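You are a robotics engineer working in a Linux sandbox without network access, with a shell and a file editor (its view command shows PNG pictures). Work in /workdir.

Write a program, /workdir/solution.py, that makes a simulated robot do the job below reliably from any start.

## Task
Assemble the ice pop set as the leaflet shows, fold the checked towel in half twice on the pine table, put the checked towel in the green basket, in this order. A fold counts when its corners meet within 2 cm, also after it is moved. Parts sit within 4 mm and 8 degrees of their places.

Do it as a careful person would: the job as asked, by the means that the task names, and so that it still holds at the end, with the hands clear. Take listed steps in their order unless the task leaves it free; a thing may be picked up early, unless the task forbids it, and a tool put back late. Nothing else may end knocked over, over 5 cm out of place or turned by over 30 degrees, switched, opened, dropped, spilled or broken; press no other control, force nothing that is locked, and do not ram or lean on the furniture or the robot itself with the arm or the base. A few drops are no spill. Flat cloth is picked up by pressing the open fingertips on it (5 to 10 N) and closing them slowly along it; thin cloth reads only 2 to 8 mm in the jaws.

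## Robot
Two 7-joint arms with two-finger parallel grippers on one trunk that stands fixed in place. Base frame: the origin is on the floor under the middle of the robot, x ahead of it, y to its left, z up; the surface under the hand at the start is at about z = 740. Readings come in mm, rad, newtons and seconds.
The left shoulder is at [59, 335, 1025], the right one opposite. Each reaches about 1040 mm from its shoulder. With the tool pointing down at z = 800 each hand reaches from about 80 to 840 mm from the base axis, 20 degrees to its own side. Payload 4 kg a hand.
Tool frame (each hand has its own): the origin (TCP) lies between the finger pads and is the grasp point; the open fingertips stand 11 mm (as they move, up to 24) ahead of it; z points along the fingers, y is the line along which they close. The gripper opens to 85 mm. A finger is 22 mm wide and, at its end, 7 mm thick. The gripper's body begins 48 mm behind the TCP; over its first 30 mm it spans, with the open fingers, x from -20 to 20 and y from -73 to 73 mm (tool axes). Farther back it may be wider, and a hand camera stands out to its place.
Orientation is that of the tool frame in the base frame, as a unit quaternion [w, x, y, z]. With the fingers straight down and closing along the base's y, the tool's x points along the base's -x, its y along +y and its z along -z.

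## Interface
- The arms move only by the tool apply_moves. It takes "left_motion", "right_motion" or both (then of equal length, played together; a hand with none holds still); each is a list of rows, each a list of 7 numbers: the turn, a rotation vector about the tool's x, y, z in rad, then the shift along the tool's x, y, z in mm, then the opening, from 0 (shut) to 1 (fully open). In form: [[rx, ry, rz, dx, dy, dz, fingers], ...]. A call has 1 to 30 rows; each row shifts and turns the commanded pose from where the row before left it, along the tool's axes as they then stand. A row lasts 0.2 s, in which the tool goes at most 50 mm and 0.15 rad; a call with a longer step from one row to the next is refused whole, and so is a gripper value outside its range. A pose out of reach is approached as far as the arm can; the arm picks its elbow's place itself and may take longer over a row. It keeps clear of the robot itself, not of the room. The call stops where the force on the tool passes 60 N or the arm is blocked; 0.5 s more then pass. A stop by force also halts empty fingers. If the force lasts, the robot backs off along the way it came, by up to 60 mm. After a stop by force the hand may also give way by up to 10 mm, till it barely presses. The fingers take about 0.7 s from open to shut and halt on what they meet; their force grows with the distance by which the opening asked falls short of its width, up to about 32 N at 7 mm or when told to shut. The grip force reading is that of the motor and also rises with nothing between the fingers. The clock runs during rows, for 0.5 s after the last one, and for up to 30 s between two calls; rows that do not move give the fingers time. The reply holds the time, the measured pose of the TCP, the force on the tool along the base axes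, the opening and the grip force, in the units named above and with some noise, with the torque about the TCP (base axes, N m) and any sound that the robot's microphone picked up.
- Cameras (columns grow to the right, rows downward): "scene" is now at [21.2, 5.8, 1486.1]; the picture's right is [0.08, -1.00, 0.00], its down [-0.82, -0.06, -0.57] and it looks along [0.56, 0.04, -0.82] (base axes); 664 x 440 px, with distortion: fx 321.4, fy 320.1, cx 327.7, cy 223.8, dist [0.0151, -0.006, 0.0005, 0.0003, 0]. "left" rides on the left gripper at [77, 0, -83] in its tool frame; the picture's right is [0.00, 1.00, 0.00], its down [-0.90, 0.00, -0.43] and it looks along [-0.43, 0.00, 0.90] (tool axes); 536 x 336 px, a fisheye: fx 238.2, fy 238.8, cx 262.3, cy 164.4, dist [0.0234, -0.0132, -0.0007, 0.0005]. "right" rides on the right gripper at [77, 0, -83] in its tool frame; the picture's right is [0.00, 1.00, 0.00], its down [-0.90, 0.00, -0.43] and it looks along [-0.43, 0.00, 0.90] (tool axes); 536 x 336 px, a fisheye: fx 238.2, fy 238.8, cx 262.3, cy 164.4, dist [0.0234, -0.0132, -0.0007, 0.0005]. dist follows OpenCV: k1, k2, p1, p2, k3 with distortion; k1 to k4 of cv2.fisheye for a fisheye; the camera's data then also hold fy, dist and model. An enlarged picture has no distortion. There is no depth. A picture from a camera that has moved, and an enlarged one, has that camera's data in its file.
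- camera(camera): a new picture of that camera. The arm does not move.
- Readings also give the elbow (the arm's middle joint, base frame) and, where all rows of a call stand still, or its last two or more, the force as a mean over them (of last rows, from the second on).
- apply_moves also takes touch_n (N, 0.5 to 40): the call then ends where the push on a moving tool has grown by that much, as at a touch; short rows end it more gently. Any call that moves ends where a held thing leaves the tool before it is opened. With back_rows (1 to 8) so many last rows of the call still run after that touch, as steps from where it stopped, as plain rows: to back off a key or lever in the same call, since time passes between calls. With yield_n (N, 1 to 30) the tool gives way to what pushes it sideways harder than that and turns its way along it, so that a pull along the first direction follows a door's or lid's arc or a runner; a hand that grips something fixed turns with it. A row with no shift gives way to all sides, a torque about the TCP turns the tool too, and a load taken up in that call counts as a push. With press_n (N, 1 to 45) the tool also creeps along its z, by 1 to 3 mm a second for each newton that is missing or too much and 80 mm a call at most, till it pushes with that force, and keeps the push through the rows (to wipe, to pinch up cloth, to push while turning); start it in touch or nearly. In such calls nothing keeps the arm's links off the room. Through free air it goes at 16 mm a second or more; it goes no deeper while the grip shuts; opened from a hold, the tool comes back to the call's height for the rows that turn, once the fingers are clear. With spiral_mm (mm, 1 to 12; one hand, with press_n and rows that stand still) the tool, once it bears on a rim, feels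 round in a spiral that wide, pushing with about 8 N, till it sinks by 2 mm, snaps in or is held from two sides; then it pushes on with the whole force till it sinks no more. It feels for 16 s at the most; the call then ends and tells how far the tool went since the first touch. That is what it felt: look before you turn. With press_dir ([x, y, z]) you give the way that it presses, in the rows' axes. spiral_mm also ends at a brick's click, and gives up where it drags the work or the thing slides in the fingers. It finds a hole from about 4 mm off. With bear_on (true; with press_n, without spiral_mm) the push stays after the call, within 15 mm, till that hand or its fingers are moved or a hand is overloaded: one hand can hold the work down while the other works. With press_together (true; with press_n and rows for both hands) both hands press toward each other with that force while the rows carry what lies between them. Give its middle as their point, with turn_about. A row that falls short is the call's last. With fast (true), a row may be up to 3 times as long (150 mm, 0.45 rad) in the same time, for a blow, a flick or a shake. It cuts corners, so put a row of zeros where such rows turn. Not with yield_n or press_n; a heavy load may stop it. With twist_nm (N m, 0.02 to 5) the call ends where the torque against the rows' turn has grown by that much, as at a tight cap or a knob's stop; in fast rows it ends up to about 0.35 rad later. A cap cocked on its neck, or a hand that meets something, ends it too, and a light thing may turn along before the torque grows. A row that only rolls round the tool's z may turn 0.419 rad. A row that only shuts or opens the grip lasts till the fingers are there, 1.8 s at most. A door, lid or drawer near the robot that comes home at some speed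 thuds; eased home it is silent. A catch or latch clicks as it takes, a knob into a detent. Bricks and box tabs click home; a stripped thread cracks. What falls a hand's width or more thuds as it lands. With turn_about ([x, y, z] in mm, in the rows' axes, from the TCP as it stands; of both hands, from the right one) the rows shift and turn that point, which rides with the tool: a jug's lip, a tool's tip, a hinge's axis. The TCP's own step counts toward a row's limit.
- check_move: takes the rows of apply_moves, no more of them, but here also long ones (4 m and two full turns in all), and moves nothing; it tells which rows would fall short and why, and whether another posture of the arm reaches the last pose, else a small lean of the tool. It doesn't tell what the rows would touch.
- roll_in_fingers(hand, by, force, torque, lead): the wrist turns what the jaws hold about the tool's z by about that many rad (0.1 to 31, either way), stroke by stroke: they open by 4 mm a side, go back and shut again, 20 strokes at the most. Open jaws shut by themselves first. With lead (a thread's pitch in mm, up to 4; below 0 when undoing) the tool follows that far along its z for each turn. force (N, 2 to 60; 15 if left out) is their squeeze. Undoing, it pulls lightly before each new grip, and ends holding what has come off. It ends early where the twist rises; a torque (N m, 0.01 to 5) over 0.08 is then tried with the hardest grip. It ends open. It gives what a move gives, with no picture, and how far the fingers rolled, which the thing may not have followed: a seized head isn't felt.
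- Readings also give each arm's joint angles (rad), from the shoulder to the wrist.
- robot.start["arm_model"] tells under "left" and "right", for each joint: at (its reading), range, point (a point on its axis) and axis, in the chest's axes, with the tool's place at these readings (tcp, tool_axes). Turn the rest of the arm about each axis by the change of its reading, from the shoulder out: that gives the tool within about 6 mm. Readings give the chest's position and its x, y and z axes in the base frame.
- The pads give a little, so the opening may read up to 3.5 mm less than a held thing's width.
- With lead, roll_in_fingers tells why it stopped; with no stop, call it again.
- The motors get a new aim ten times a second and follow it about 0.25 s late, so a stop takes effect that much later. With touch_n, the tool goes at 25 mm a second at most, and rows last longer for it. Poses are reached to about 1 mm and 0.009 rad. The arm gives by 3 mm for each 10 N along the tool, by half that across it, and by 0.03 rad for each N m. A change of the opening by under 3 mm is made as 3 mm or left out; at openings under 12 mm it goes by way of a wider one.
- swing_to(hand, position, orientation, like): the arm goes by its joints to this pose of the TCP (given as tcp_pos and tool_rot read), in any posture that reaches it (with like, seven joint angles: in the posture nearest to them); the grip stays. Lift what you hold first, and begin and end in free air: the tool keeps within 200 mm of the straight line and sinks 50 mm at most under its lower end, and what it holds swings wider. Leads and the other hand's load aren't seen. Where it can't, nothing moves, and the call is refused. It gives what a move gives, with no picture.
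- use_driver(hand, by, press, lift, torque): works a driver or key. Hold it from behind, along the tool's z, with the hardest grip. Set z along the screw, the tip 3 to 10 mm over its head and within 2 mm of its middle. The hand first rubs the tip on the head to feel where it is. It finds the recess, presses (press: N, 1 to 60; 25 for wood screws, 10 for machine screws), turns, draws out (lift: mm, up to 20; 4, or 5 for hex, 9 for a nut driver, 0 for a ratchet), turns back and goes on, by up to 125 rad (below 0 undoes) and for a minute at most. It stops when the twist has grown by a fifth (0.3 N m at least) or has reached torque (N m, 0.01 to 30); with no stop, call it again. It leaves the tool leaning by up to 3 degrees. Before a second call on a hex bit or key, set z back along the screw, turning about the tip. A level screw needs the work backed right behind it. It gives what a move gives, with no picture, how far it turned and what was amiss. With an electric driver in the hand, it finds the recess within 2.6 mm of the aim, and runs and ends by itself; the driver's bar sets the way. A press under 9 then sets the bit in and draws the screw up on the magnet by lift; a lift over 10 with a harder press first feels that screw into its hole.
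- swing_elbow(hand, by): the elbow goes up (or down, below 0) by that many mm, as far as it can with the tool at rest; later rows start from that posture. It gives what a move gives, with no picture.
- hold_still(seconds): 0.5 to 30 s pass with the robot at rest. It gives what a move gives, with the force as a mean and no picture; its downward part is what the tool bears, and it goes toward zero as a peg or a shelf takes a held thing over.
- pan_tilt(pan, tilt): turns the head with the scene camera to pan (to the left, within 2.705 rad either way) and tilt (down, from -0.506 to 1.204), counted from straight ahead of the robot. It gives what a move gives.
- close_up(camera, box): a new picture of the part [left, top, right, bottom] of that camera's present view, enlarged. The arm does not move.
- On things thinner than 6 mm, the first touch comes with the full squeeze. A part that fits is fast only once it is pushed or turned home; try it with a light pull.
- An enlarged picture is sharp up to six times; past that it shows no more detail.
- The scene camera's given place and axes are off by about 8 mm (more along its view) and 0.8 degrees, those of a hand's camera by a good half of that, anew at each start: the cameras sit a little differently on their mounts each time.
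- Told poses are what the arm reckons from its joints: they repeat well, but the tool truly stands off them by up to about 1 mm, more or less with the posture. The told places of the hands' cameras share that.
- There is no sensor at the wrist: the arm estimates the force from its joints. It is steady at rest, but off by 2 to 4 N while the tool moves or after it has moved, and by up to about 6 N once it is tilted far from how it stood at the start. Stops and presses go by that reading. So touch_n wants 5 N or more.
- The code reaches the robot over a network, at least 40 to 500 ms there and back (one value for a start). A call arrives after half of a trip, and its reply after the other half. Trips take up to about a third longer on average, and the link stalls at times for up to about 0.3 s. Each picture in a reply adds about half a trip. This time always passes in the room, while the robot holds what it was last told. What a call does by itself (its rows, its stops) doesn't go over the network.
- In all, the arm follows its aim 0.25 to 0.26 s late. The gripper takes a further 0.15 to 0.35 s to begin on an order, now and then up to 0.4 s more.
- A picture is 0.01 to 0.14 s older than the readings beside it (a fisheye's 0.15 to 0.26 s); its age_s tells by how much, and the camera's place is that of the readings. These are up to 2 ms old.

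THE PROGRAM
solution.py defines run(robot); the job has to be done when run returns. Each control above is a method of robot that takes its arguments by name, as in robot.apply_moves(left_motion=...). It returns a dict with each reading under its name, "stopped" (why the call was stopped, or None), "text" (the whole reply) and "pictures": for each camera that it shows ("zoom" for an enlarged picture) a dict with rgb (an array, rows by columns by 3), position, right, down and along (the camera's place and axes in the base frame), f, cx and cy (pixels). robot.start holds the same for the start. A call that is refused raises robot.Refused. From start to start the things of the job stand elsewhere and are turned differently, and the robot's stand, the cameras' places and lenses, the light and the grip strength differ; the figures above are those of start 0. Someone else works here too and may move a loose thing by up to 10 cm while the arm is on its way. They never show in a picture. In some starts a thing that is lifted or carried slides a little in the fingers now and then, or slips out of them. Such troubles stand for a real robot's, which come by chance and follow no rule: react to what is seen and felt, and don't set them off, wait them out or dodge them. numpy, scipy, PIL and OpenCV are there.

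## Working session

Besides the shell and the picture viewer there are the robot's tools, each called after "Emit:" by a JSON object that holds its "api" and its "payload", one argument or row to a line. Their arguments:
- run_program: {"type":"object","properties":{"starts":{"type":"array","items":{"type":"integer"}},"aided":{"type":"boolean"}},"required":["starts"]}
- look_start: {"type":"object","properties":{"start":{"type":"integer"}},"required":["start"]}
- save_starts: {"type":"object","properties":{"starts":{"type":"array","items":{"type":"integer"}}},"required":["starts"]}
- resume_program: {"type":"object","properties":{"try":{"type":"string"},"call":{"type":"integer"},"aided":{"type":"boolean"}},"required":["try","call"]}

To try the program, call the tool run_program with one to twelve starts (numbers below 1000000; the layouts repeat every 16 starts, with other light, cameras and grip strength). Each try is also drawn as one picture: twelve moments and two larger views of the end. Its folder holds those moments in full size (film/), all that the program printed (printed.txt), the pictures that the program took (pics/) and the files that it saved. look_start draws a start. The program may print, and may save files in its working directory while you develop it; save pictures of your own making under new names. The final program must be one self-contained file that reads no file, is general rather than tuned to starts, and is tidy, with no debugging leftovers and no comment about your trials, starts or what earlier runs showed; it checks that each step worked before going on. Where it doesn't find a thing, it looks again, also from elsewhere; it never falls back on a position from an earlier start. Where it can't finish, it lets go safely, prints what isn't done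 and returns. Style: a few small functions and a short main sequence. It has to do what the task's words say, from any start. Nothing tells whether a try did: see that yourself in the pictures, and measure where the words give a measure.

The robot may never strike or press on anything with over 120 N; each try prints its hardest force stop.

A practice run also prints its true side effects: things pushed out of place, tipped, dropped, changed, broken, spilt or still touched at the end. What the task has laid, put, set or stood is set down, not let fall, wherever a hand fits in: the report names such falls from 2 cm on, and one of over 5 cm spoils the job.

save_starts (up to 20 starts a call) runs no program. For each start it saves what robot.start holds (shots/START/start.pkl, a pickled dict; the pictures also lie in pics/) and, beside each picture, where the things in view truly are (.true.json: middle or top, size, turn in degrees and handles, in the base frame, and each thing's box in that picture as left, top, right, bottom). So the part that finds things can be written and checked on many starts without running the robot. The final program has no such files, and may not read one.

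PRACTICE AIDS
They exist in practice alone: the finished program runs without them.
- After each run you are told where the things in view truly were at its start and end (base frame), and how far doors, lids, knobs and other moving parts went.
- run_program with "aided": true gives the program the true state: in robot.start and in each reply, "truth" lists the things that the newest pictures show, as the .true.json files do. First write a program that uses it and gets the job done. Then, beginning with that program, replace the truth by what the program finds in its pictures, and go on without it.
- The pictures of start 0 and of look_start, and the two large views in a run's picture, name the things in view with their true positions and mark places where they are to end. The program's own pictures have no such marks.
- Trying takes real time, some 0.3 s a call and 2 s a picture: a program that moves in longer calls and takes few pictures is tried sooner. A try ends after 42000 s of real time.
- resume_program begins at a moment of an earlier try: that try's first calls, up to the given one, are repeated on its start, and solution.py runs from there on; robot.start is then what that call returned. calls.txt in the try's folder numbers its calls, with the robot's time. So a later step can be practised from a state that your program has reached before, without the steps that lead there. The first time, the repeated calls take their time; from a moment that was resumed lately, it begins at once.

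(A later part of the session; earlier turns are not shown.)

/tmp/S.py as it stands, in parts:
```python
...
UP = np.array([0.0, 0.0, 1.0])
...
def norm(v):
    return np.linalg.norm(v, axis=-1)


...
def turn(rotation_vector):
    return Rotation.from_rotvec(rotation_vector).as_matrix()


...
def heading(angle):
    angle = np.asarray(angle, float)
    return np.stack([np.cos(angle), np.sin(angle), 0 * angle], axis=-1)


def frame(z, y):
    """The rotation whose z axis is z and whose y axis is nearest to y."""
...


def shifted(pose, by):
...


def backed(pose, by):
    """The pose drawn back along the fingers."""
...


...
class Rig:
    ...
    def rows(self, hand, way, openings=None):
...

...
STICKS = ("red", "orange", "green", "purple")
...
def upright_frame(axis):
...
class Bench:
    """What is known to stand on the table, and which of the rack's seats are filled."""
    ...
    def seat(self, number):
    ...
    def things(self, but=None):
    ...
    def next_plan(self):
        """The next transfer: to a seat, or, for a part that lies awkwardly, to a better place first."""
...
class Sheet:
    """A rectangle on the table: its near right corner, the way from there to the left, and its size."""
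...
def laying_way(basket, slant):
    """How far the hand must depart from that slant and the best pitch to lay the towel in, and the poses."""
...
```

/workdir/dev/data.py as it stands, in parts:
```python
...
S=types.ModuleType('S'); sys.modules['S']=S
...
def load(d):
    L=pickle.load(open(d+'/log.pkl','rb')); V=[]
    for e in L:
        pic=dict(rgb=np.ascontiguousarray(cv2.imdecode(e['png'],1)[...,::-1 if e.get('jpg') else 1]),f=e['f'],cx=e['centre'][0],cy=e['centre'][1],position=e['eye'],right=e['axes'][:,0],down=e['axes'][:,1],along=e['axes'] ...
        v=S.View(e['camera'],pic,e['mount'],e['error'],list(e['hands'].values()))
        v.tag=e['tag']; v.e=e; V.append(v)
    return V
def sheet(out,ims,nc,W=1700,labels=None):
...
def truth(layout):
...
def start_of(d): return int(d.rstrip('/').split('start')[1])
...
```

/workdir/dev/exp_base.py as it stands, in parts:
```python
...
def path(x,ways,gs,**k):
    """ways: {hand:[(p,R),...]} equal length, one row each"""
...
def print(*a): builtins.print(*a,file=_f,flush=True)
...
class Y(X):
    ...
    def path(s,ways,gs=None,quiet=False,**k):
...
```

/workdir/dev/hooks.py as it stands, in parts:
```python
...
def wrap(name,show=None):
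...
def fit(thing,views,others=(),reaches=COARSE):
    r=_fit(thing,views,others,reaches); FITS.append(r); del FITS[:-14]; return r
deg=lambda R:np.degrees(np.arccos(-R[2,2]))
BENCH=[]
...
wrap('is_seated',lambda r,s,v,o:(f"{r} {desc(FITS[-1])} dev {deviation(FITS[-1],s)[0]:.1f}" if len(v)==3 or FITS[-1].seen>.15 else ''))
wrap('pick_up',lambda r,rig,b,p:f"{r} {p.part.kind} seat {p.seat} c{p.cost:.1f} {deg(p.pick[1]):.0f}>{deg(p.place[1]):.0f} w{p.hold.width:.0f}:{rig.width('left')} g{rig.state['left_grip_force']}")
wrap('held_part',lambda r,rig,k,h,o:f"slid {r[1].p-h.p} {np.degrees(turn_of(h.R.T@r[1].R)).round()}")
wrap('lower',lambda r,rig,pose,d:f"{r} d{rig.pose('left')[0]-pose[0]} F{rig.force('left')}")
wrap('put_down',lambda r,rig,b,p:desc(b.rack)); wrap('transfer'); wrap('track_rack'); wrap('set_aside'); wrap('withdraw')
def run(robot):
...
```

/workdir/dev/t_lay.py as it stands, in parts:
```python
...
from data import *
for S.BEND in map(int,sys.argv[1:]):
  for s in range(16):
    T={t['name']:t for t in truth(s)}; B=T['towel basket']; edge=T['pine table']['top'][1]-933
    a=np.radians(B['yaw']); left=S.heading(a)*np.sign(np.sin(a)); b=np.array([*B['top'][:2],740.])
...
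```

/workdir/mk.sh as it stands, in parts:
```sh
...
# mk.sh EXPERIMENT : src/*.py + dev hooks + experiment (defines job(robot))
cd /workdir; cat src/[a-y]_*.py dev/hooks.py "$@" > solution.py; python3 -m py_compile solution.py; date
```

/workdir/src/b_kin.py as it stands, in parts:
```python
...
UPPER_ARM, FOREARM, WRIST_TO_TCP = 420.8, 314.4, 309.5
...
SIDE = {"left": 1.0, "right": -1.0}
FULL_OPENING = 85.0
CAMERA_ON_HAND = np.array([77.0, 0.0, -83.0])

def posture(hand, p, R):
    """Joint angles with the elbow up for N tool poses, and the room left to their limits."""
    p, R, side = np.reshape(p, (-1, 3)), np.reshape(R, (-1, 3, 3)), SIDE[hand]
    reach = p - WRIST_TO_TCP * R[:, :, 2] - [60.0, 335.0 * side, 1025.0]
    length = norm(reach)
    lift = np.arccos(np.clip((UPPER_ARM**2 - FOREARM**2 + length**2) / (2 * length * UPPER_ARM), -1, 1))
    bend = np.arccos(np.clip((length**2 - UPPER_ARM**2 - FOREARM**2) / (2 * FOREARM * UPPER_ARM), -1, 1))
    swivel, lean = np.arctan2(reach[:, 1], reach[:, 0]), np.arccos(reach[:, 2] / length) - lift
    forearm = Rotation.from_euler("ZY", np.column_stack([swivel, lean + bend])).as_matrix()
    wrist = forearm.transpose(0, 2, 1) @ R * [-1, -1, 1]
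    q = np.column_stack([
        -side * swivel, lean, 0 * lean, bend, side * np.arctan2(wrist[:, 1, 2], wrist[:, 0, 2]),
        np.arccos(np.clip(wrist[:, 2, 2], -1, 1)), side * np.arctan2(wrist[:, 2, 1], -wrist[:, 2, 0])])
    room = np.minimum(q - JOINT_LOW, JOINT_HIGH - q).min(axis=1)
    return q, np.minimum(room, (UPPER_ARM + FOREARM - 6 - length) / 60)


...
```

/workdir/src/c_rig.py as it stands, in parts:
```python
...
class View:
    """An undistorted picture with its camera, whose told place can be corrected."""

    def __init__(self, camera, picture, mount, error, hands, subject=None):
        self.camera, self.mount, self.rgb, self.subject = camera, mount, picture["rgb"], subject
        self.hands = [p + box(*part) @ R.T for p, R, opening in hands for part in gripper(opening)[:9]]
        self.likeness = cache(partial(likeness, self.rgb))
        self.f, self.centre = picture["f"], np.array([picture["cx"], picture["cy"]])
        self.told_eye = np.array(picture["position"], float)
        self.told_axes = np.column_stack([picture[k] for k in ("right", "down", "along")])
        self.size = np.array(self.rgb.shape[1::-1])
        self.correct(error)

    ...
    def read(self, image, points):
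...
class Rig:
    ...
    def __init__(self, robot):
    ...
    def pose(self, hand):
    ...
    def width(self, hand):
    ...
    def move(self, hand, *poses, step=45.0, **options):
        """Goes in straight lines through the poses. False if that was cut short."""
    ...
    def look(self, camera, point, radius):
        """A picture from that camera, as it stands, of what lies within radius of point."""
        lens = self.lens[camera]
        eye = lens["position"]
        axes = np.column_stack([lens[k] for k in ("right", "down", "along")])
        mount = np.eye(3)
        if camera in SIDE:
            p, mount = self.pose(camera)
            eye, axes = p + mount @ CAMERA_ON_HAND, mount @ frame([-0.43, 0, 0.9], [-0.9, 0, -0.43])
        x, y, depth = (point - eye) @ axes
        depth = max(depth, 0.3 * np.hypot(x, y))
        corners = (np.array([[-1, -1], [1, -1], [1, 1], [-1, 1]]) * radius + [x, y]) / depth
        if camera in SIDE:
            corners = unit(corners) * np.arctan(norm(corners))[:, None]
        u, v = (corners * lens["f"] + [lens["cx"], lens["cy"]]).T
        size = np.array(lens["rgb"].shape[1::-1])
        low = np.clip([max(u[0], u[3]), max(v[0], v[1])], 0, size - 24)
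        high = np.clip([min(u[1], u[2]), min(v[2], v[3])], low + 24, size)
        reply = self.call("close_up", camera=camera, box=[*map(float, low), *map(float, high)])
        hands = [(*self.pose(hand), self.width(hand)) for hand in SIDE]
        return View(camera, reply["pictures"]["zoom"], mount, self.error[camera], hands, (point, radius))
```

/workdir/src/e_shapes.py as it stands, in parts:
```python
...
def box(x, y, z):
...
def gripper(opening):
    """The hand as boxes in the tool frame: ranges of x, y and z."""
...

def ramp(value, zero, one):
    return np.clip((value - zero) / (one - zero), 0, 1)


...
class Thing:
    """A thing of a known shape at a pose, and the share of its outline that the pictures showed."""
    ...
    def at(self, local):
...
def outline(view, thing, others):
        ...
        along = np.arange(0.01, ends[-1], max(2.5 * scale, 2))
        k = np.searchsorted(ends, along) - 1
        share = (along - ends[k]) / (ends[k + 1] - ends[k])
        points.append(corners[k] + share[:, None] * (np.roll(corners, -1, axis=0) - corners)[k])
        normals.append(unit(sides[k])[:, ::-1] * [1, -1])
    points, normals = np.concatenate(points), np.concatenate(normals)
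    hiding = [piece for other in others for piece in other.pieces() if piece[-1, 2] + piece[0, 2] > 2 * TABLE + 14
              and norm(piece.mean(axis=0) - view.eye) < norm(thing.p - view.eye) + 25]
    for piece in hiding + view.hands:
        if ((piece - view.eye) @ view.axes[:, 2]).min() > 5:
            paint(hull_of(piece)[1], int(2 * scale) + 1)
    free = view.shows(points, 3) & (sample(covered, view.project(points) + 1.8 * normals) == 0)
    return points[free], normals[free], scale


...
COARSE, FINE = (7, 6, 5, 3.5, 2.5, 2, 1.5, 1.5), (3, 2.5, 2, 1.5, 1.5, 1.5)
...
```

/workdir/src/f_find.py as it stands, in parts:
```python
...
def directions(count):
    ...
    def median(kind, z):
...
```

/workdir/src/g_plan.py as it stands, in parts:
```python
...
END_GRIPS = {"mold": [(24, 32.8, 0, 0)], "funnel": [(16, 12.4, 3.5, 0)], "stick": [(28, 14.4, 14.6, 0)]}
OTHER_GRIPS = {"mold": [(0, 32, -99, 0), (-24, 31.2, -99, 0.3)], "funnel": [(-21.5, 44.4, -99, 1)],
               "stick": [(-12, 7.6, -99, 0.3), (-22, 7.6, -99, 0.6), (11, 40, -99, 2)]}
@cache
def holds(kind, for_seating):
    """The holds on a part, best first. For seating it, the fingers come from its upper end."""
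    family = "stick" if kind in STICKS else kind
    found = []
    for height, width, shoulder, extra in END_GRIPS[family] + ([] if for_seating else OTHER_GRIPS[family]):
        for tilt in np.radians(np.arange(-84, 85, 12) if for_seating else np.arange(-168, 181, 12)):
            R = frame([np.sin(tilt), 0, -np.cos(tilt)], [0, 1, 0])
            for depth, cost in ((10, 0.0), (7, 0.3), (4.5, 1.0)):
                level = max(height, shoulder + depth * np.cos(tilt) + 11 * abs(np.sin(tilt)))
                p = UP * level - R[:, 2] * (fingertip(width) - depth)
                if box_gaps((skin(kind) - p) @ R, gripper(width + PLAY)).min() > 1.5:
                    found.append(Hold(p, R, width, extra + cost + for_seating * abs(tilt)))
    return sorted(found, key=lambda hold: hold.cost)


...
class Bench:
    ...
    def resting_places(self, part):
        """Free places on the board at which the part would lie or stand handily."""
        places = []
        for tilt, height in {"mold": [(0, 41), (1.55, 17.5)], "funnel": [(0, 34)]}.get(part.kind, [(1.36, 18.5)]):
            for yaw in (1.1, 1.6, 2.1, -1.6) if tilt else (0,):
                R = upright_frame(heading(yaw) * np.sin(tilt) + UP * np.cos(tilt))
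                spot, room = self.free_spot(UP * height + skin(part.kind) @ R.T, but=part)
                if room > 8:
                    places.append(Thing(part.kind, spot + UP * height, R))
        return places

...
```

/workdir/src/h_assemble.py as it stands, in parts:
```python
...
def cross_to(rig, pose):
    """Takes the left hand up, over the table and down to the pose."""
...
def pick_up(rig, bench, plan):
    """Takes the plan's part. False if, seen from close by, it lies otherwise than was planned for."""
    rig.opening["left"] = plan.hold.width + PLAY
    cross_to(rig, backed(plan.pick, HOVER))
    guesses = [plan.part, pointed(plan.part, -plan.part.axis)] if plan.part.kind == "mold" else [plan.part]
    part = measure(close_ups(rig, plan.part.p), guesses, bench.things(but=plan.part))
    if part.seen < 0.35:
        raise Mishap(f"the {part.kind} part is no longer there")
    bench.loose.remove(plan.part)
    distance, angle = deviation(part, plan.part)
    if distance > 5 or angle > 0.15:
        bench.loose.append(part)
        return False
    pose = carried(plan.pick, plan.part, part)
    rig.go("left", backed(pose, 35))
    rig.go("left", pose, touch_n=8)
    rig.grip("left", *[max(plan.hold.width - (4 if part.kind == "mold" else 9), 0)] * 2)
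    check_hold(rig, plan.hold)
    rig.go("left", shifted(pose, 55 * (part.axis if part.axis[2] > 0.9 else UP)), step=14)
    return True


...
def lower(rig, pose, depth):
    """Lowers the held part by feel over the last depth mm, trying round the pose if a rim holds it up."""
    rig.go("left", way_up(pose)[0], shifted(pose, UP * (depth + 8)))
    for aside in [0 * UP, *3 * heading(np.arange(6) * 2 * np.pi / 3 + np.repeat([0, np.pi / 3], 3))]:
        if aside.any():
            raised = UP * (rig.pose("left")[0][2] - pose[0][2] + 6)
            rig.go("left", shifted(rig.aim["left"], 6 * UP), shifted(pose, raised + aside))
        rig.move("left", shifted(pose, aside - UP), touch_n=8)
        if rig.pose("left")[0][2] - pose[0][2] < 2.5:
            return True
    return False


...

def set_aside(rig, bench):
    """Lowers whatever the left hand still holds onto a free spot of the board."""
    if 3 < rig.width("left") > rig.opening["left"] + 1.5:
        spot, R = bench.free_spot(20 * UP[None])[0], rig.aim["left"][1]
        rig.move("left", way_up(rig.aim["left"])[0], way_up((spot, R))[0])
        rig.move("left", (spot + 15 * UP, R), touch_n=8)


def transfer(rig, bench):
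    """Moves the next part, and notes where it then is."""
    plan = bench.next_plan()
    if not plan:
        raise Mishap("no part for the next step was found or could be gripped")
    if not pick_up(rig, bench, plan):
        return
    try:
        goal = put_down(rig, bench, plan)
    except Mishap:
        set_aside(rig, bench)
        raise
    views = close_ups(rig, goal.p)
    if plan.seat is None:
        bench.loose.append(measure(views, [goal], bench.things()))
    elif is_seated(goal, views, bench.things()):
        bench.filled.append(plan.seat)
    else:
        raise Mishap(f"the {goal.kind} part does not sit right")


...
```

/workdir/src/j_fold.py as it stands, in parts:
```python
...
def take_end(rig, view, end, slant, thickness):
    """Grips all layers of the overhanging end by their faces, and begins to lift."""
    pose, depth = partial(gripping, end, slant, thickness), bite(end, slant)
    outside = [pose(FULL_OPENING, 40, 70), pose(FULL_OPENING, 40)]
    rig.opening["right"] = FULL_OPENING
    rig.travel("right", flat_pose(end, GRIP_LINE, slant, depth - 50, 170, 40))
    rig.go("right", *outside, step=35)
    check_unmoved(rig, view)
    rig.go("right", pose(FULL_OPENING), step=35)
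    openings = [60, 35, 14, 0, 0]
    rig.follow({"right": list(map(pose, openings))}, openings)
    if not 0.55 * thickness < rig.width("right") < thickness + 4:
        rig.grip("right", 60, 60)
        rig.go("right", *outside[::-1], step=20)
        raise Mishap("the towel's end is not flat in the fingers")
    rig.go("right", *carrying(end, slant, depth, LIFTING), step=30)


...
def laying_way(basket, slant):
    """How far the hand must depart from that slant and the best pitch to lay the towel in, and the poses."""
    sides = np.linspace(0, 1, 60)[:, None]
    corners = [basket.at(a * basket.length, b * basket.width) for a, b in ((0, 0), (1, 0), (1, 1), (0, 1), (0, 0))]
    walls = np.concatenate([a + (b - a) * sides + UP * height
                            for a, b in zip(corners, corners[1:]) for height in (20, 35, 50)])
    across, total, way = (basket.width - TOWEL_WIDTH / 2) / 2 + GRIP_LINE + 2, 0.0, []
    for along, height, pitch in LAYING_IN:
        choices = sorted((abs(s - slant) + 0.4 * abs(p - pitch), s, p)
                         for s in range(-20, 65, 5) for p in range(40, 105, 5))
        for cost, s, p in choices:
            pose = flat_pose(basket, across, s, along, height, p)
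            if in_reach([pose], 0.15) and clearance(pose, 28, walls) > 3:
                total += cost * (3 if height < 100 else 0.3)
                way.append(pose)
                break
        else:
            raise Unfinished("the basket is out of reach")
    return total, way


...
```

```bash
cd /workdir && cat > /tmp/p.py <<'E'
import sys; sys.path.insert(0,'/workdir/dev')
from data import *
L=pickle.load(open('/workdir/runs/018_start109/log.pkl','rb'))
ims=[];lab=[]
for k in (131,132,133,134,135,136,137,138,139,242,243,244):
    e=L[k]; ims.append(cv2.imdecode(e['png'],1)[...,::-1]); lab.append(f"{k} {e['tag']} {e['camera']}")
sheet('m.png',ims,6,labels=lab)
for k in (131,134,137):
    p,R,w=L[k]['hands']['left']; print(p,R[:,2],R[:,1],w,[ (t['centre'],t.get('tilt')) for t in L[k]['truth'] if 'orange' in t['name']])
B=pickle.load(open('/workdir/runs/018_start109/bench.pkl','rb'))
for b in B[:4]: print([(t[1],np.degrees(np.arctan2(t[2][1,0],t[2][0,0])).round()) for t in b[1] if t[0]=='board'])
E
python3 /tmp/p.py
```

```text
[474.4 247.3 839. ] [ 0.14 -0.51 -0.85] [ 0.93  0.37 -0.07] 19.2 [([483.0, 222.0, 773.0], 115)]
[551.4 192.2 954.5] [ 0.01  0.1  -0.99] [1.   0.02 0.01] 7.8 [([552.0, 206.0, 942.0], 78)]
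[460.7 184.2 839.1] [ 0.01  0.13 -0.99] [1.   0.06 0.02] 19.2 [([468.0, 218.0, 773.0], 114)]
[(array([487., 265., 740.]), np.float64(-91.0))]
[(array([487., 265., 740.]), np.float64(-91.0))]
[(array([487., 265., 740.]), np.float64(-91.0))]
[(array([487., 265., 740.]), np.float64(-91.0))]
```

View /workdir/pics/m.png

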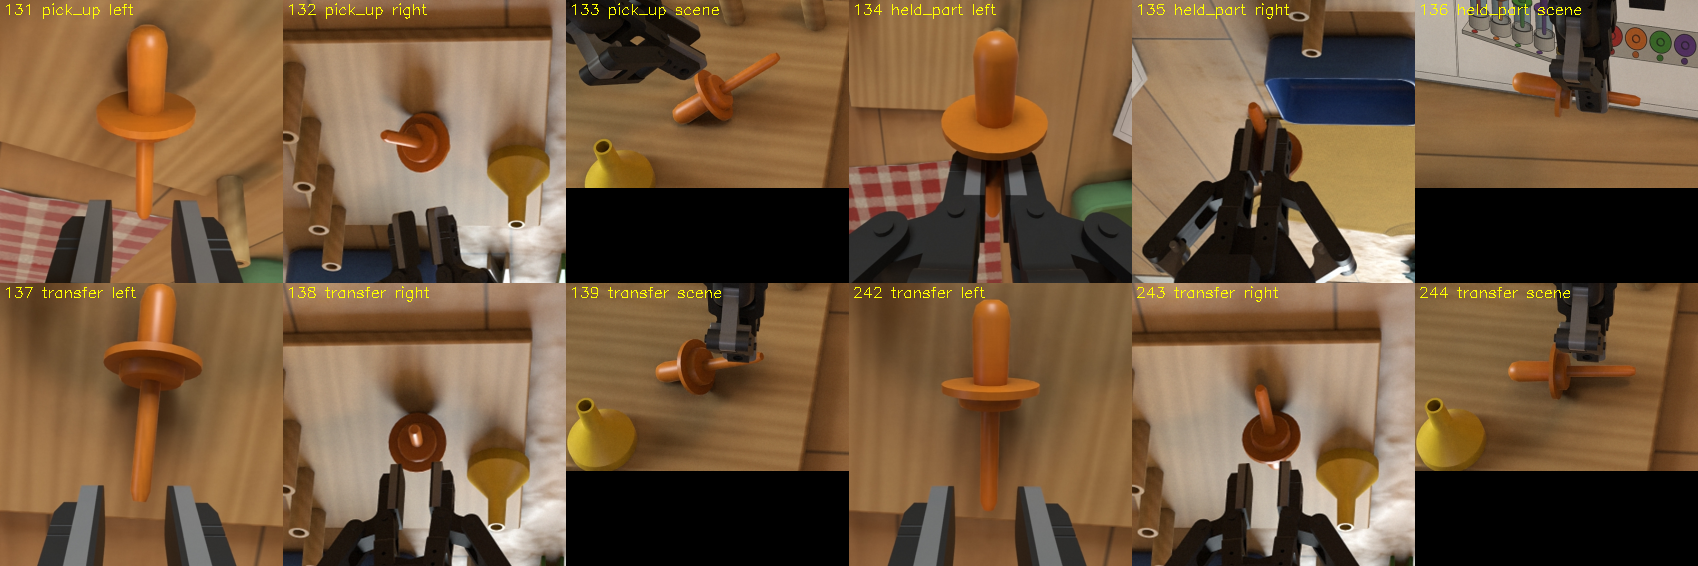

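```bash
cd /workdir && grep -B6 -A7 "MISHAP" runs/018_start98/out.txt | grep -v "is_seated\|  moved" | cut -c1-200; echo; grep -B5 -A6 "MISHAP" runs/018_start99/out.txt | cut -c1-170; grep -h "put_down rac" runs/018_*/out.txt | grep -o " s[0-9]*" | tr -d ' s' | sort -n | head -12 | tr '\n' ' '; grep -h take_end runs/018_*/out.txt | grep -o "w [0-9.]*$" | tr '\n' ' '
```

```text
253 #95 held_part slid [ 4.54 -0.18  0.94] [ 0.  4. -0.]
259 #95 lower True d[0.3  2.57 0.03] F[-0.6  0.4  4.8]
262 #95 put_down rac 405,127,740 t0 s52 e0.1,0.4,0.5 T0
270 #101 measure pur 590,238,770 t89 s66 e-1.7,0.8,1.1 T90 66
276 #101 pick_up True purple seat 7 c3.8 6>84 w14:14.9 g23.6
283 !! MISHAP in track_rack the rack is no longer there
  290.6 set_aside apply l [552.7 110.8 823.2] F [-3.6, 1.7, 2.1] w 14.9 22.7 q [ 1.2  1.3  0.3  1.4  1.   1.4 -2.6] stopped in row 4 (left hand): the force on the tool changed by as much as was asked;
312 #110 take_stock filled [6, 5, 4, 3, 2, 1, 0] rac 403,128,740 t0 s55 e-1.7,0.9,0.5 T0 | pur 449,86,763 t116 s80 e-0.7,-0.4,0.1 T115 | fun 500,329,766 t1 s65 e-1.4,0.2,-0.3 T0
335 #113 measure pur 451,86,762 t115 s73 e0.7,-0.2,-0.9 T115 73
--
  press [(74.7, [1.4, 0.1, 9.9], np.float64(756.6))]
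  press [(78.1, [2.8, 2.7, 9.4], np.float64(755.1))]
  489.1 see_towel apply r [ 479.7 -539.3  815.4] F [4.2, -0.2, -1.6] w 74.4 0.0 q [-0.4  0.7  0.   1.8 -0.   0.7 -1.1] stopped in row 3 (right hand): the held thing left the tool; the commanded pose i
493 #161 see_towel 465x156 at 404,-569 yaw -2.5 GAPS [2, 14, 495, 495, 496, 494] open 0.51 top 747
493 #161 bring_over_edge 164x101 at 410,-605 yaw 0.0
506 !! MISHAP in take_end the towel's end is not flat in the fingers
512 #165 see_towel 465x156 at 404,-569 yaw -2.5 GAPS [2, 15, 496, 494, 495, 495] open 0.51 top 746
  press [(76.9, [1.4, 0.4, 8.8], np.float64(756.0))]
  press [(77.2, [2.6, -2.1, 7.2], np.float64(755.6))]
519 !! MISHAP in bring_over_edge the towel hung over the edge
  519.5 let_go apply r [ 480.1 -442.8  810.9] F [0.7, 1.7, 0.9] w 73.2 0.0 q [-0.2  0.6  0.1  1.9 -0.1  0.7 -1.2] stopped in row 3 (right hand): the held thing left the tool; the commanded pose is now
523 #168 see_towel 483x158 at 394,-546 yaw -3.7 GAPS [3, 6, 485, 485, 487, 483] open 0.51 top 747
  press [(76.3, [0.8, 2.8, 10.6], np.float64(756.3))]
  press [(76.3, [0.5, 3.3, 9.2], np.float64(755.9))]
  531.6 see_towel apply r [ 479.2 -540.1  810.4] F [1.2, 0.8, -0.5] w 65.7 0.1 q [-0.4  0.7  0.1  1.8 -0.1  0.7 -1. ] stopped in row 3 (right hand): the held thing left the tool; the commanded pose is
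535 #171 see_towel 465x157 at 398,-568 yaw -3.0 GAPS [2, 15, 496, 495, 496, 495] open 0.51 top 746

187 #59 measure mol 358,300,923 t2 s57 e-0.5,-0.8,2.6 T1 57/57/57/54/57/48
187 #59 held_part slid [-0.25  0.55 -2.33] [ 0.  2. -0.]
192 #59 lower True d[-0.01 -0.2   2.36] F[ 0.  -2.3  2.1]
195 #59 put_down rac 265,205,740 t0 s35 e-0.0,0.8,0.5 T0
195 #62 is_seated False mol 277,305,790 t8 s42 e1.0,4.4,2.1 T0 dev 5.9
195 !! MISHAP in transfer the mold part does not sit right
218 #68 is_seated True mol 268,166,789 t2 s52 e-0.8,3.0,1.0 T0 dev 1.4
218 #68 is_seated True mol 272,213,789 t3 s54 e1.4,3.6,1.2 T0 dev 2.3
218 #68 is_seated True mol 275,259,790 t3 s53 e1.5,3.6,1.6 T0 dev 2.7
218 #68 is_seated True mol 277,303,789 t1 s66 e0.7,2.1,1.4 T0 dev 2.7
218 #68 take_stock filled [3, 2, 1, 0] rac 265,208,740 t0 s45 e-0.1,3.7,0.5 T0 | red 386,234,769 t90 s74 e0.4,0.9,0.0 T90 | ora 585,325,785 t2 s68 e0.5,-0.0,0.7 T0 | gre 
236 #71 measure pur 577,138,785 t1 s60 e-1.3,0.8,0.5 T0 60
32 32 33 35 35 35 35 36 36 36 37 38 w 2.8 w 4.5 w 2.9 w 4.3 w 2.9 w 4.3 w 2.9 w 4.4 w 2.9 w 4.4 w 3.0 w 4.4 w 2.8 w 3.8 w 2.8 w 3.8 w 2.9 w 4.3 w 2.4 w 3.9 w 2.8 w 4.3 w 2.9 w 4.4 
```

```bash
cd /workdir && cat > /tmp/p.py <<'E'
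import sys; sys.path.insert(0,'/workdir/dev')
from data import *
L=pickle.load(open('/workdir/runs/018_start98/log.pkl','rb'))
ims=[];lab=[]
print([(k,e['tag'],round(e['hands']['right'][2],1)) for k,e in enumerate(L) if 159<k<176])
for k in (101,102,103,160,161,162,173,174):
    e=L[k]; ims.append(cv2.imdecode(e['png'],1)[...,::-1]); lab.append(f"{k} {e['tag']} {e['camera']}")
sheet('m.png',ims,4,labels=lab)
E
python3 /tmp/p.py; grep -A3 "^535" runs/018_start98/out.txt | cut -c1-150
```

```text
[(160, 'see_towel', 74.7), (161, 'check_unmoved', 85.2), (162, 'release', 13.9), (163, 'see_towel', 60.5), (164, 'see_towel', 60.5), (165, 'check_unmoved', 75.3), (166, 'see_towel', 76.0), (167, 'see_towel', 76.0), (168, 'check_unmoved', 76.0), (169, 'see_towel', 75.6), (170, 'see_towel', 75.6), (171, 'check_unmoved', 85.2), (172, 'flat', 2.8), (173, 'fold_crosswise', 2.8), (174, 'release', 2.8), (175, 'see_towel', 15.5)]
535 #171 see_towel 465x157 at 398,-568 yaw -3.0 GAPS [2, 15, 496, 495, 496, 495] open 0.51 top 746
535 #171 bring_over_edge 164x99 at 401,-603 yaw -1.4
  moved 0.007 10329
547 #173 take_end slant 15 w 2.8
571 #177 see_towel 249x158 at 388,-547 yaw -3.3 GAPS [3, 10, 8, 8, 6, 6] open 0.26 top 756
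```

View /workdir/pics/m.png

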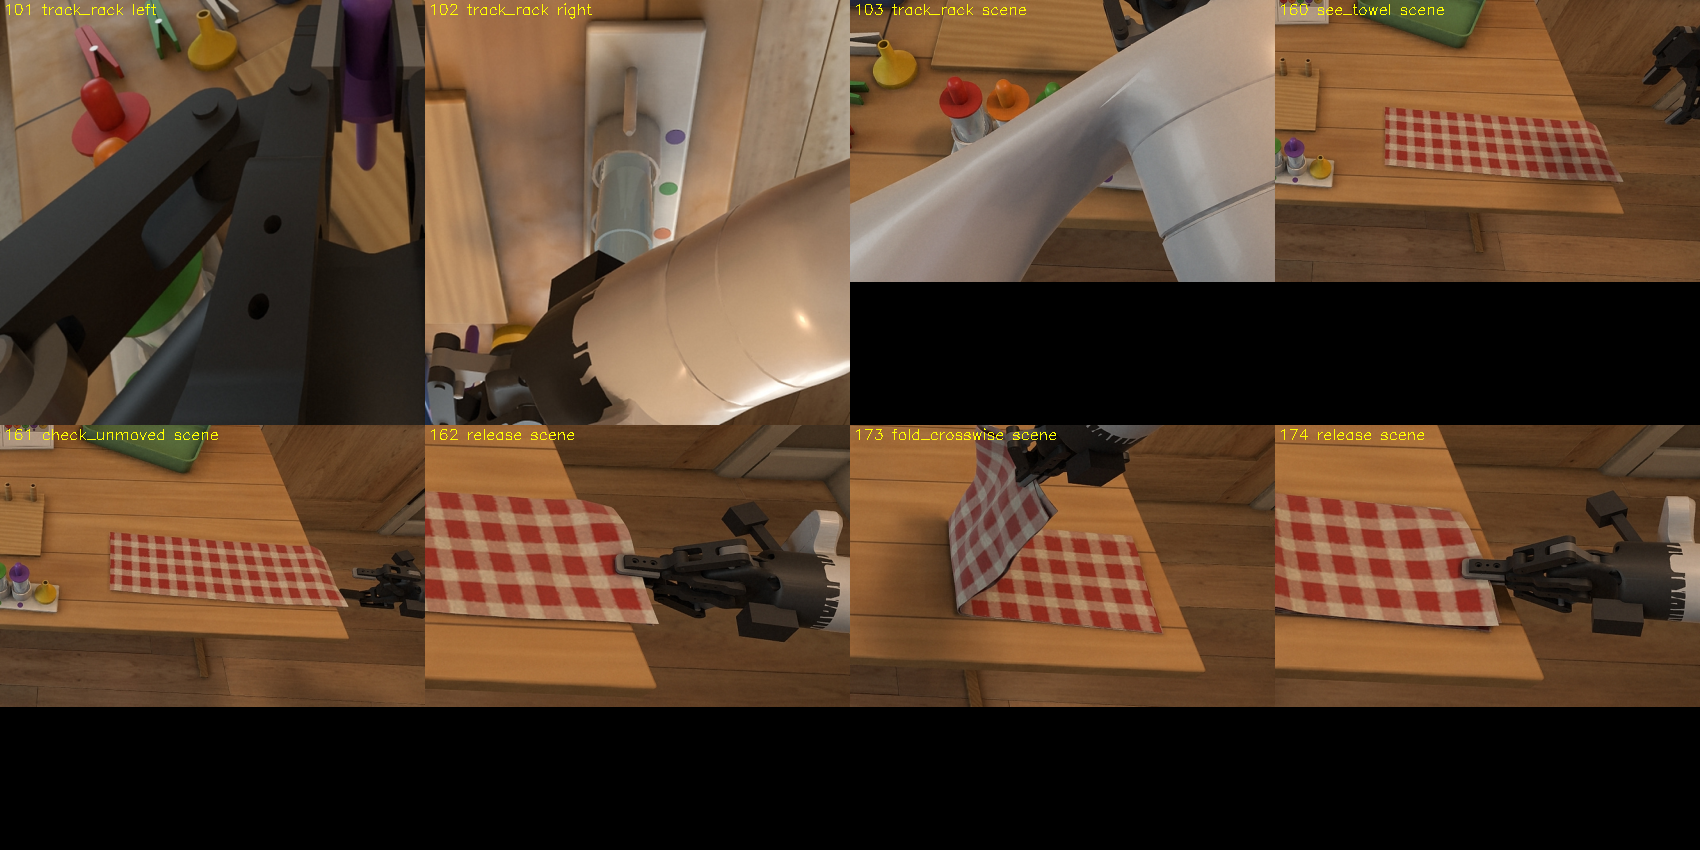

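```bash
cd /workdir && cat > /tmp/p.py <<'E'
import glob,re,pickle
for d in sorted(glob.glob('/workdir/runs/01[678]_*')):
    try:
        L=pickle.load(open(d+'/log.pkl','rb')); t=[e['t'] for e in L if e['tag']=='check_unmoved'][0]
    except Exception: continue
    C=[(float(l.split()[1]),l.split()[3]) for l in open(d+'/calls.txt') if re.match(r'\d+ [\d.]+ s',l)]
    A=[a for a,c in C if c=='apply_moves' and a>t+0.3][:2]
    w=re.findall(r'\(([\d.]+), \[',[l for l in open(d+'/out.txt') if 'press' in l][1])
    print(d[-12:].split('start')[1],round(A[1]-A[0],1),w,end=' | ')
E
python3 /tmp/p.py
```

```text
64 8.0 ['2.9', '2.3'] | 65 8.9 ['5.3', '6.4'] | 66 8.7 ['2.4', '3.2'] | 74 8.5 ['2.4', '4.3'] | 75 8.8 ['4.3', '3.6'] | 77 2.7 ['12.5', '12.5'] | 78 8.5 ['2.4', '2.8'] | 79 7.7 ['4.9', '4.5'] | 82 4.9 ['2.5', '2.5'] | 83 8.2 ['4.8', '4.8'] | 84 8.6 ['2.8', '5.6'] | 85 9.2 ['3.6', '2.9'] | 86 8.1 ['4.8', '5.2'] | 87 4.8 ['2.4', '2.4'] | 88 8.4 ['2.8', '2.4'] | 90 8.9 ['2.9', '4.3'] | 91 8.5 ['2.4', '2.4'] | 92 8.8 ['2.5', '2.5'] | 93 3.9 ['32.5', '2.4'] | 95 9.9 ['4.8', '5.1'] | 100 8.4 ['5.9', '4.8'] | 103 4.5 ['2.3', '2.3'] | 104 7.9 ['5.3', '2.4'] | 106 7.6 ['3.9', '3.1'] | 108 8.3 ['3.1', '2.3'] | 109 4.0 ['2.2', '2.2'] | 110 9.0 ['2.4', '2.8'] | 111 8.7 ['3.1', '2.8'] | 96 12.8 ['3.1', '4.1'] | 97 8.7 ['3.6', '2.4'] | 98 6.9 ['2.5', '2.5'] | 99 4.0 ['2.4', '2.4'] | 
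```

```bash
cd /workdir && cat > /tmp/ed.py <<'E'
def sub(f,a,b):
    f='/workdir/'+f; s=open(f).read(); assert s.count(a)==1,(f,a,s.count(a)); open(f,'w').write(s.replace(a,b))
E
python3 - <<'E'
exec(open('/tmp/ed.py').read())
sub('src/b_kin.py','''    reach = p - WRIST_TO_TCP * R[:, :, 2] - [60.0, 335.0 * side, 1025.0]''','''    reach = p - WRIST_TO_TCP * R[:, :, 2] - SHOULDER[hand]''')
sub('src/b_kin.py','''FULL_OPENING = 85.0
''','''SHOULDER = {hand: np.array([60.0, 335.0 * side, 1025.0]) for hand, side in SIDE.items()}
FULL_OPENING = 85.0
''')
sub('src/e_shapes.py','''def ramp(value''','''def arm_pieces(hand, pose, opening, elbow):
    """The whole arm as convex pieces in the base frame."""
    joints = [SHOULDER[hand], elbow, backed(pose, WRIST_TO_TCP)[0], backed(pose, 150)[0]]
    ball = 48 * directions(30)
    links = [np.linspace(a, b, 5) for a, b in zip(joints, joints[1:])]
    return [*[pose[0] + box(*part) @ pose[1].T for part in gripper(opening)[:9]],
            *[np.concatenate([a + ball, b + ball]) for link in links for a, b in zip(link, link[1:])]]


def ramp(value''')
sub('src/c_rig.py','''    def __init__(self, camera, picture, mount, error, hands, subject=None):
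        self.camera, self.mount, self.rgb, self.subject = camera, mount, picture["rgb"], subject
        self.hands = [p + box(*part) @ R.T for p, R, opening in hands for part in gripper(opening)[:9]]
''','''    def __init__(self, camera, picture, mount, error, arms, subject):
        self.camera, self.mount, self.rgb, self.arms, self.subject = camera, mount, picture["rgb"], arms, subject
''')
sub('src/c_rig.py','''        hands = [(*self.pose(hand), self.width(hand)) for hand in SIDE]
        return View(camera, reply["pictures"]["zoom"], mount, self.error[camera], hands, (point, radius))''','''        arms = [piece for hand in SIDE
                for piece in arm_pieces(hand, self.pose(hand), self.width(hand), self.state[hand + "_elbow"])]
        return View(camera, reply["pictures"]["zoom"], mount, self.error[camera], arms, (point, radius))''')
sub('src/e_shapes.py','view.hands','view.arms'); sub('src/f_find.py','view.hands','view.arms')
sub('dev/data.py',"list(e['hands'].values()))","[q for h,(p,R,w) in e['hands'].items() for q in S.arm_pieces(h,(p,R),w,e['elbows'][h])[:9 if os.environ.get('NOARM') else None]],(e['point'],e['radius']))")
sub('src/j_fold.py','openings = [60, 35, 14, 0, 0]','openings = [60, 35, 14] + [0] * 7')
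f='src/h_assemble.py'
sub(f,'''"""Takes the plan's part. False if, seen from close by, it lies otherwise than was planned for."""''','''"""Takes the plan's part and returns the pose it was taken at; None if it lies otherwise than planned for."""''')
sub(f,'''        bench.loose.append(part)
        return False''','''        bench.loose.append(part)
        return None''')
sub(f,'''step=14)
    return True''','''step=14)
    return pose''')
s=open('/workdir/'+f).read()
a=s.index('def set_aside'); b=s.index('def transfer')
s=s[:a]+'''def put_back(rig, pose):
    """Lowers whatever the left hand still holds to the pose that it was taken at."""
    if 3 < rig.width("left") > rig.opening["left"] + 1.5:
        cross_to(rig, shifted(pose, 55 * UP))
        rig.move("left", pose, touch_n=8)


'''+s[b:]
open('/workdir/'+f,'w').write(s)
sub(f,'''    if not pick_up(rig, bench, plan):
        return
''','''    taken_at = pick_up(rig, bench, plan)
    if not taken_at:
        return
''')
sub(f,'set_aside(rig, bench)','put_back(rig, taken_at)')
sub(f,'''shifted(pose, aside - UP), touch_n=8)''','''shifted(pose, aside - UP * (1 if depth else 5)), touch_n=8)''')
sub('dev/hooks.py',"wrap('set_aside')","wrap('put_back')")
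sub('dev/hooks.py','''f"{r} {p.part.kind} seat''','''f"{bool(r)} {p.part.kind} seat''')
sub('dev/hooks.py',"np.arccos(-R[2,2])","np.arccos(np.clip(-R[2,2],-1,1))")
E
cat > dev/t_rack.py <<'E'
"""rack tracking score at the true place and from displaced guesses"""
import sys; sys.path.insert(0,'/workdir/dev')
from data import *
out=[];far=[];rng=np.random.default_rng(0)
for d in sorted(glob.glob('/workdir/runs/018_*'))[int(sys.argv[1])::2]:
    V=load(d); B=pickle.load(open(d+'/bench.pkl','rb'))
    for k in [k for k,v in enumerate(V) if v.tag=='track_rack' and v.camera=='left']:
        b=[b for b in B if b[0]<=k][-1]; rack=S.Thing(*b[1][0]); T=V[k+2].e['truth']
        bench=S.Bench(rack,S.Thing(*b[1][1]),None,[],[])
        allT=[t for v in V[:k+3] for t in v.e['truth'] or [] if 'centre' in t and t['name'].startswith('ice pop mold') or 'stick' in t['name']]
        bench.filled=[n for n in range(8) if any(S.norm(bench.seat(n).p-t['centre'])<7 for t in allT)]
        o=bench.things(but=rack); r=S.fit(rack,V[k:k+3],o,S.COARSE[2:])
        tr=[t for v in V[:k+3] for t in v.e['truth'] or [] if 'rack' in t['name']][-1]
        out.append((r.seen,S.norm((r.p-tr['centre'])[:2]),start_of(d),k))
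        g=S.Thing('rack',rack.p+rng.uniform(15,100)*S.heading(rng.uniform(0,7)),rack.R); bench.rack=g
        r2=S.fit(g,V[k:k+3],bench.things(but=g),S.COARSE[2:]); far.append((r2.seen,S.norm(r2.p-r.p)))
out=np.array(sorted(out)); print('true: lowest',out[:5].tolist().__repr__()[:0],out[:5].round(2).tolist(),'median',np.median(out[:,:2],0),'err90',np.percentile(out[:,1],[90,100]))
far=np.array(sorted(far)); print('displaced: highest',far[-6:].round(2).tolist())
E
for a in 1 ""; do (NOARM=$a python3 dev/t_rack.py 0 & NOARM=$a python3 dev/t_rack.py 1; wait) ; done
```

```text
true: lowest  [[0.21, 0.95, 98.0, 101.0], [0.36, 1.17, 104.0, 77.0], [0.4, 0.69, 104.0, 29.0], [0.4, 1.97, 96.0, 17.0], [0.41, 1.92, 108.0, 65.0]] median [0.49 1.63] err90 [2.59 3.08]
displaced: highest [[0.1, 38.03], [0.11, 72.04], [0.23, 29.23], [0.31, 71.55], [0.42, 68.35], [0.43, 16.48]]
true: lowest  [[0.31, 1.33, 109.0, 101.0], [0.33, 1.8, 99.0, 53.0], [0.34, 0.7, 109.0, 89.0], [0.34, 2.79, 99.0, 95.0], [0.35, 0.82, 109.0, 29.0]] median [0.47 1.16] err90 [2.17 2.9 ]
displaced: highest [[0.12, 41.41], [0.15, 99.25], [0.21, 22.59], [0.22, 84.19], [0.26, 55.27], [0.28, 28.19]]
true: lowest  [[0.35, 1.1, 98.0, 101.0], [0.36, 1.17, 104.0, 77.0], [0.4, 0.69, 104.0, 29.0], [0.4, 1.97, 96.0, 17.0], [0.41, 1.92, 108.0, 65.0]] median [0.49 1.63] err90 [2.59 3.08]
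displaced: highest [[0.11, 72.04], [0.23, 29.23], [0.25, 38.07], [0.31, 71.55], [0.42, 68.35], [0.43, 16.48]]
true: lowest  [[0.33, 1.8, 99.0, 53.0], [0.34, 0.7, 109.0, 89.0], [0.34, 2.79, 99.0, 95.0], [0.35, 1.31, 109.0, 101.0], [0.35, 0.82, 109.0, 29.0]] median [0.47 1.16] err90 [2.17 2.9 ]
displaced: highest [[0.12, 41.41], [0.15, 99.25], [0.21, 22.59], [0.22, 84.19], [0.26, 55.27], [0.28, 28.19]]
```

```bash
cd /workdir && cat > dev/t_map.py <<'E'
"""where can the planner deal with a single part (direct or by detour)?"""
import sys; sys.path.insert(0,'/workdir/dev')
from data import *
rng=np.random.default_rng(1)
Rz=S.turn(S.UP*-np.pi/2)
cases={'mold up':('mold',0,40),'mold lying':('mold',1.55,16.5),'mold down':('mold',np.pi,40),'stick up':('red',np.pi*0,44),'stick 72':('red',1.26,16),'stick 90':('red',1.57,20),'stick 115':('red',2.01,23),'stick inv':('red',np.pi,44),'funnel':('funnel',0,26),'funnel side':('funnel',2.0,14)}
xs=range(250,951,100); ys=range(-250,651,100)
for name in list(cases)[int(sys.argv[1])::2]:
    kind,tilt,h=cases[name]; rows=[]
    for x in xs:
        row=''
        for y in ys:
            b=S.Bench(S.Thing('rack',np.array([330.,300,740]),Rz),S.Thing('board',np.array([550.,300,740]),Rz),np.zeros((0,3)),[],[])
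            b.filled={'mold':[3,2],'red':[0,1,2,3,5,6,7],'funnel':list(range(8))}[kind]
            p=np.array([x,y,740.+h])
            if abs(x-330)<70 and abs(y-300)<160: row+=' '; continue
            if abs(x-550)<110 and abs(y-300)<130: p[2]+=10
            b.loose=[S.Thing(kind,p,S.upright_frame(S.heading(rng.uniform(0,6.28))*np.sin(tilt)+S.UP*np.cos(tilt)))]
            pl=b.next_plan(); row+='X' if not pl else 'd' if pl.seat is None else '.' if pl.cost<5.2 else '!'
        rows.append(row[::-1])
    print(f'{name:12}',' '.join(f'{x}[{r}]' for x,r in zip(xs,rows)),flush=True)
E
(timeout 560 python3 dev/t_map.py 0 > /tmp/m0 & timeout 560 python3 dev/t_map.py 1 > /tmp/m1; wait); echo "y from 650 to -250"; cat /tmp/m0 /tmp/m1
```

```text
y from 650 to -250
mold up      250[..........] 350[..    ....] 450[..........] 550[..........] 650[..........] 750[..........] 850[..........] 950[........dX]
mold down    250[dddddddddd] 350[dd    dddd] 450[dddddddddd] 550[dddddddddd] 650[dddddddddd] 750[dddddddddd] 850[dddddddddd] 950[dddddddddX]
stick 72     250[....d.....] 350[..    ....] 450[..........] 550[.........d] 650[....d....d] 750[..........] 850[dd....dd.X] 950[X..d.dddXX]
stick 115    250[dddddddddd] 350[dd    dddd] 450[dddd.ddddd] 550[dddddddddd] 650[dddddddddd] 750[dddddddddd] 850[dddddddddX] 950[ddddddddXX]
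funnel       250[..........] 350[..    ....] 450[..........] 550[..........] 650[..........] 750[..........] 850[.........d] 950[.......dXX]
mold lying   250[.ddddd....] 350[..    ...d] 450[..d.......] 550[..d.d.d...] 650[...dd.d..d] 750[ddddd.ddd.] 850[Xdd.dd.ddd] 950[d..ddXdXXX]
stick up     250[..........] 350[..    ....] 450[..........] 550[..........] 650[..........] 750[..........] 850[..........] 950[........dX]
stick 90     250[..ddd.....] 350[..    ....] 450[..........] 550[...d.....d] 650[...ddd.d.d] 750[.........d] 850[dd..d.dddX] 950[dddd.ddXXX]
stick inv    250[dddddddddd] 350[dd    dddd] 450[dddddddddd] 550[dddddddddd] 650[dddddddddd] 750[dddddddddd] 850[dddddddddd] 950[dddddddddX]
funnel side  250[XXXXXXXXXX] 350[XX    XXXX] 450[XXXXXXXXXX] 550[XXXXXXXXXX] 650[XXXXXXXXXX] 750[XXXXXXXXXX] 850[XXXXXXXXXX] 950[XXXXXXXXXX]
```

```bash
cd /workdir && cat > /tmp/p.py <<'E'
import sys; sys.path.insert(0,'/workdir/dev')
from data import *
for l in range(16):
    T=truth(l); b=[t for t in T if t['name']=='towel basket'][0]; tb=[t for t in T if t['name']=='pine table'][0]
    print(l,b['top'][:2],b['yaw']+90,np.subtract(b['top'],tb['top'])[:2],end=' | ')
print()
for x in (700,800,900,950,1000,1050):
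    row=[]
    for y in (-300,-200,-100,0,100,200):
        s=''
        for yaw in (-35,-20,0,20,35):
            t=S.Thing('basket',np.array([x,y,740.]),S.turn(S.UP*np.radians(yaw)))
            b=S.Sheet(t.at([-107,-157,0]),t.R[:,1],314.,214.)
            try: c=min(S.laying_way(b,sl)[0] for sl in (15,35,50)); s+=str(min(int(c/30),9))
            except S.Unfinished: s+='X'
        row.append(s)
    print(x,row,flush=True)
E
timeout 500 python3 /tmp/p.py
```

```text
0 [848.0, 31.0] -3.0 [ 188. -524.] | 1 [812.0, -161.0] -8.0 [ 152. -616.] | 2 [948.0, -230.0] -25.0 [ 188. -585.] | 3 [719.0, -198.0] -2.0 [ 109. -603.] | 4 [849.0, -189.0] 21.0 [ 139. -594.] | 5 [766.0, -121.0] -4.0 [ 106. -576.] | 6 [767.0, -122.0] -8.0 [ 107. -627.] | 7 [817.0, -65.0] -17.0 [ 157. -570.] | 8 [809.0, -70.0] 6.0 [  99. -625.] | 9 [768.0, -128.0] 19.0 [ 108. -583.] | 10 [804.0, -199.0] 5.0 [  94. -604.] | 11 [709.0, -132.0] 9.0 [  99. -637.] | 12 [847.0, -77.0] -24.0 [ 187. -582.] | 13 [801.0, -102.0] 10.0 [ 141. -557.] | 14 [779.0, -96.0] -4.0 [  69. -601.] | 15 [930.0, -151.0] 23.0 [ 170. -556.] | 
700 ['00000', '00000', '00000', '10000', '00000', 'XX000']
800 ['00001', '00000', '00000', 'X0000', 'XX000', 'XXX01']
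900 ['00012', '00011', 'X0011', 'XX011', 'XXX11', 'XXXXX']
950 ['X001X', 'X1012', 'XX012', 'XX11X', 'XXXXX', 'XXXXX']
1000 ['X11XX', 'XX12X', 'XX12X', 'XXXXX', 'XXXXX', 'XXXXX']
1050 ['XXXXX', 'XXXXX', 'XXXXX', 'XXXXX', 'XXXXX', 'XXXXX']
```

```bash
cd /workdir && python3 - <<'E'
exec(open('/tmp/ed.py').read())
sub('src/g_plan.py','''        for tilt, height in {"mold": [(0, 41), (1.55, 17.5)], "funnel": [(0, 34)]}.get(part.kind, [(1.36, 18.5)]):''','''        for tilt, height in RESTING[family(part.kind)]:''')
sub('src/g_plan.py','''

@cache
def holds(kind, for_seating):
    """The holds on a part, best first. For seating it, the fingers come from its upper end."""
    family = "stick" if kind in STICKS else kind
    found = []
    for height, width, shoulder, extra in END_GRIPS[family] + ([] if for_seating else OTHER_GRIPS[family]):
''','''# How a part can be set down on the way: its tilt and height. The tilted funnel rights itself.
RESTING = {"mold": [(0, 41), (1.55, 17.5)], "funnel": [(0, 34), (0.6, 35)], "stick": [(1.36, 18.5)]}


def family(kind):
    return "stick" if kind in STICKS else kind


@cache
def holds(kind, for_seating):
    """The holds on a part, best first. For seating it, the fingers come from its upper end."""
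    found = []
    for height, width, shoulder, extra in END_GRIPS[family(kind)] + OTHER_GRIPS[family(kind)] * (not for_seating):
''')
sub('src/j_fold.py','for p in range(40, 105, 5)','for p in range(20, 105, 5)')
sub('dev/t_map.py',"'funnel side':('funnel',2.0,14)","'funnel side':('funnel',1.93,14.7)")
sub('dev/t_map.py',"list(cases)[int(sys.argv[1])::2]","sys.argv[1:]")
E
(timeout 400 python3 dev/t_map.py "funnel side" & timeout 500 python3 /tmp/p.py | tail -6; wait)
```

```text
700 ['00000', '00000', '00000', '10000', '00000', '00000']
800 ['00001', '00000', '00000', '00000', '00000', 'XX001']
900 ['00012', '00011', '00011', 'X0011', 'XX111', 'XXXXX']
950 ['0001X', '00012', 'X1012', 'XX11X', 'XXXXX', 'XXXXX']
1000 ['X11XX', 'XX12X', 'XX12X', 'XXXXX', 'XXXXX', 'XXXXX']
1050 ['XXXXX', 'XXXXX', 'XXXXX', 'XXXXX', 'XXXXX', 'XXXXX']
funnel side  250[ddddXddddd] 350[dd    dddd] 450[dddddddddd] 550[dddddddddd] 650[dddddddddX] 750[XdddddddXd] 850[XXddXddXXX] 950[XddXdXXXXX]
```

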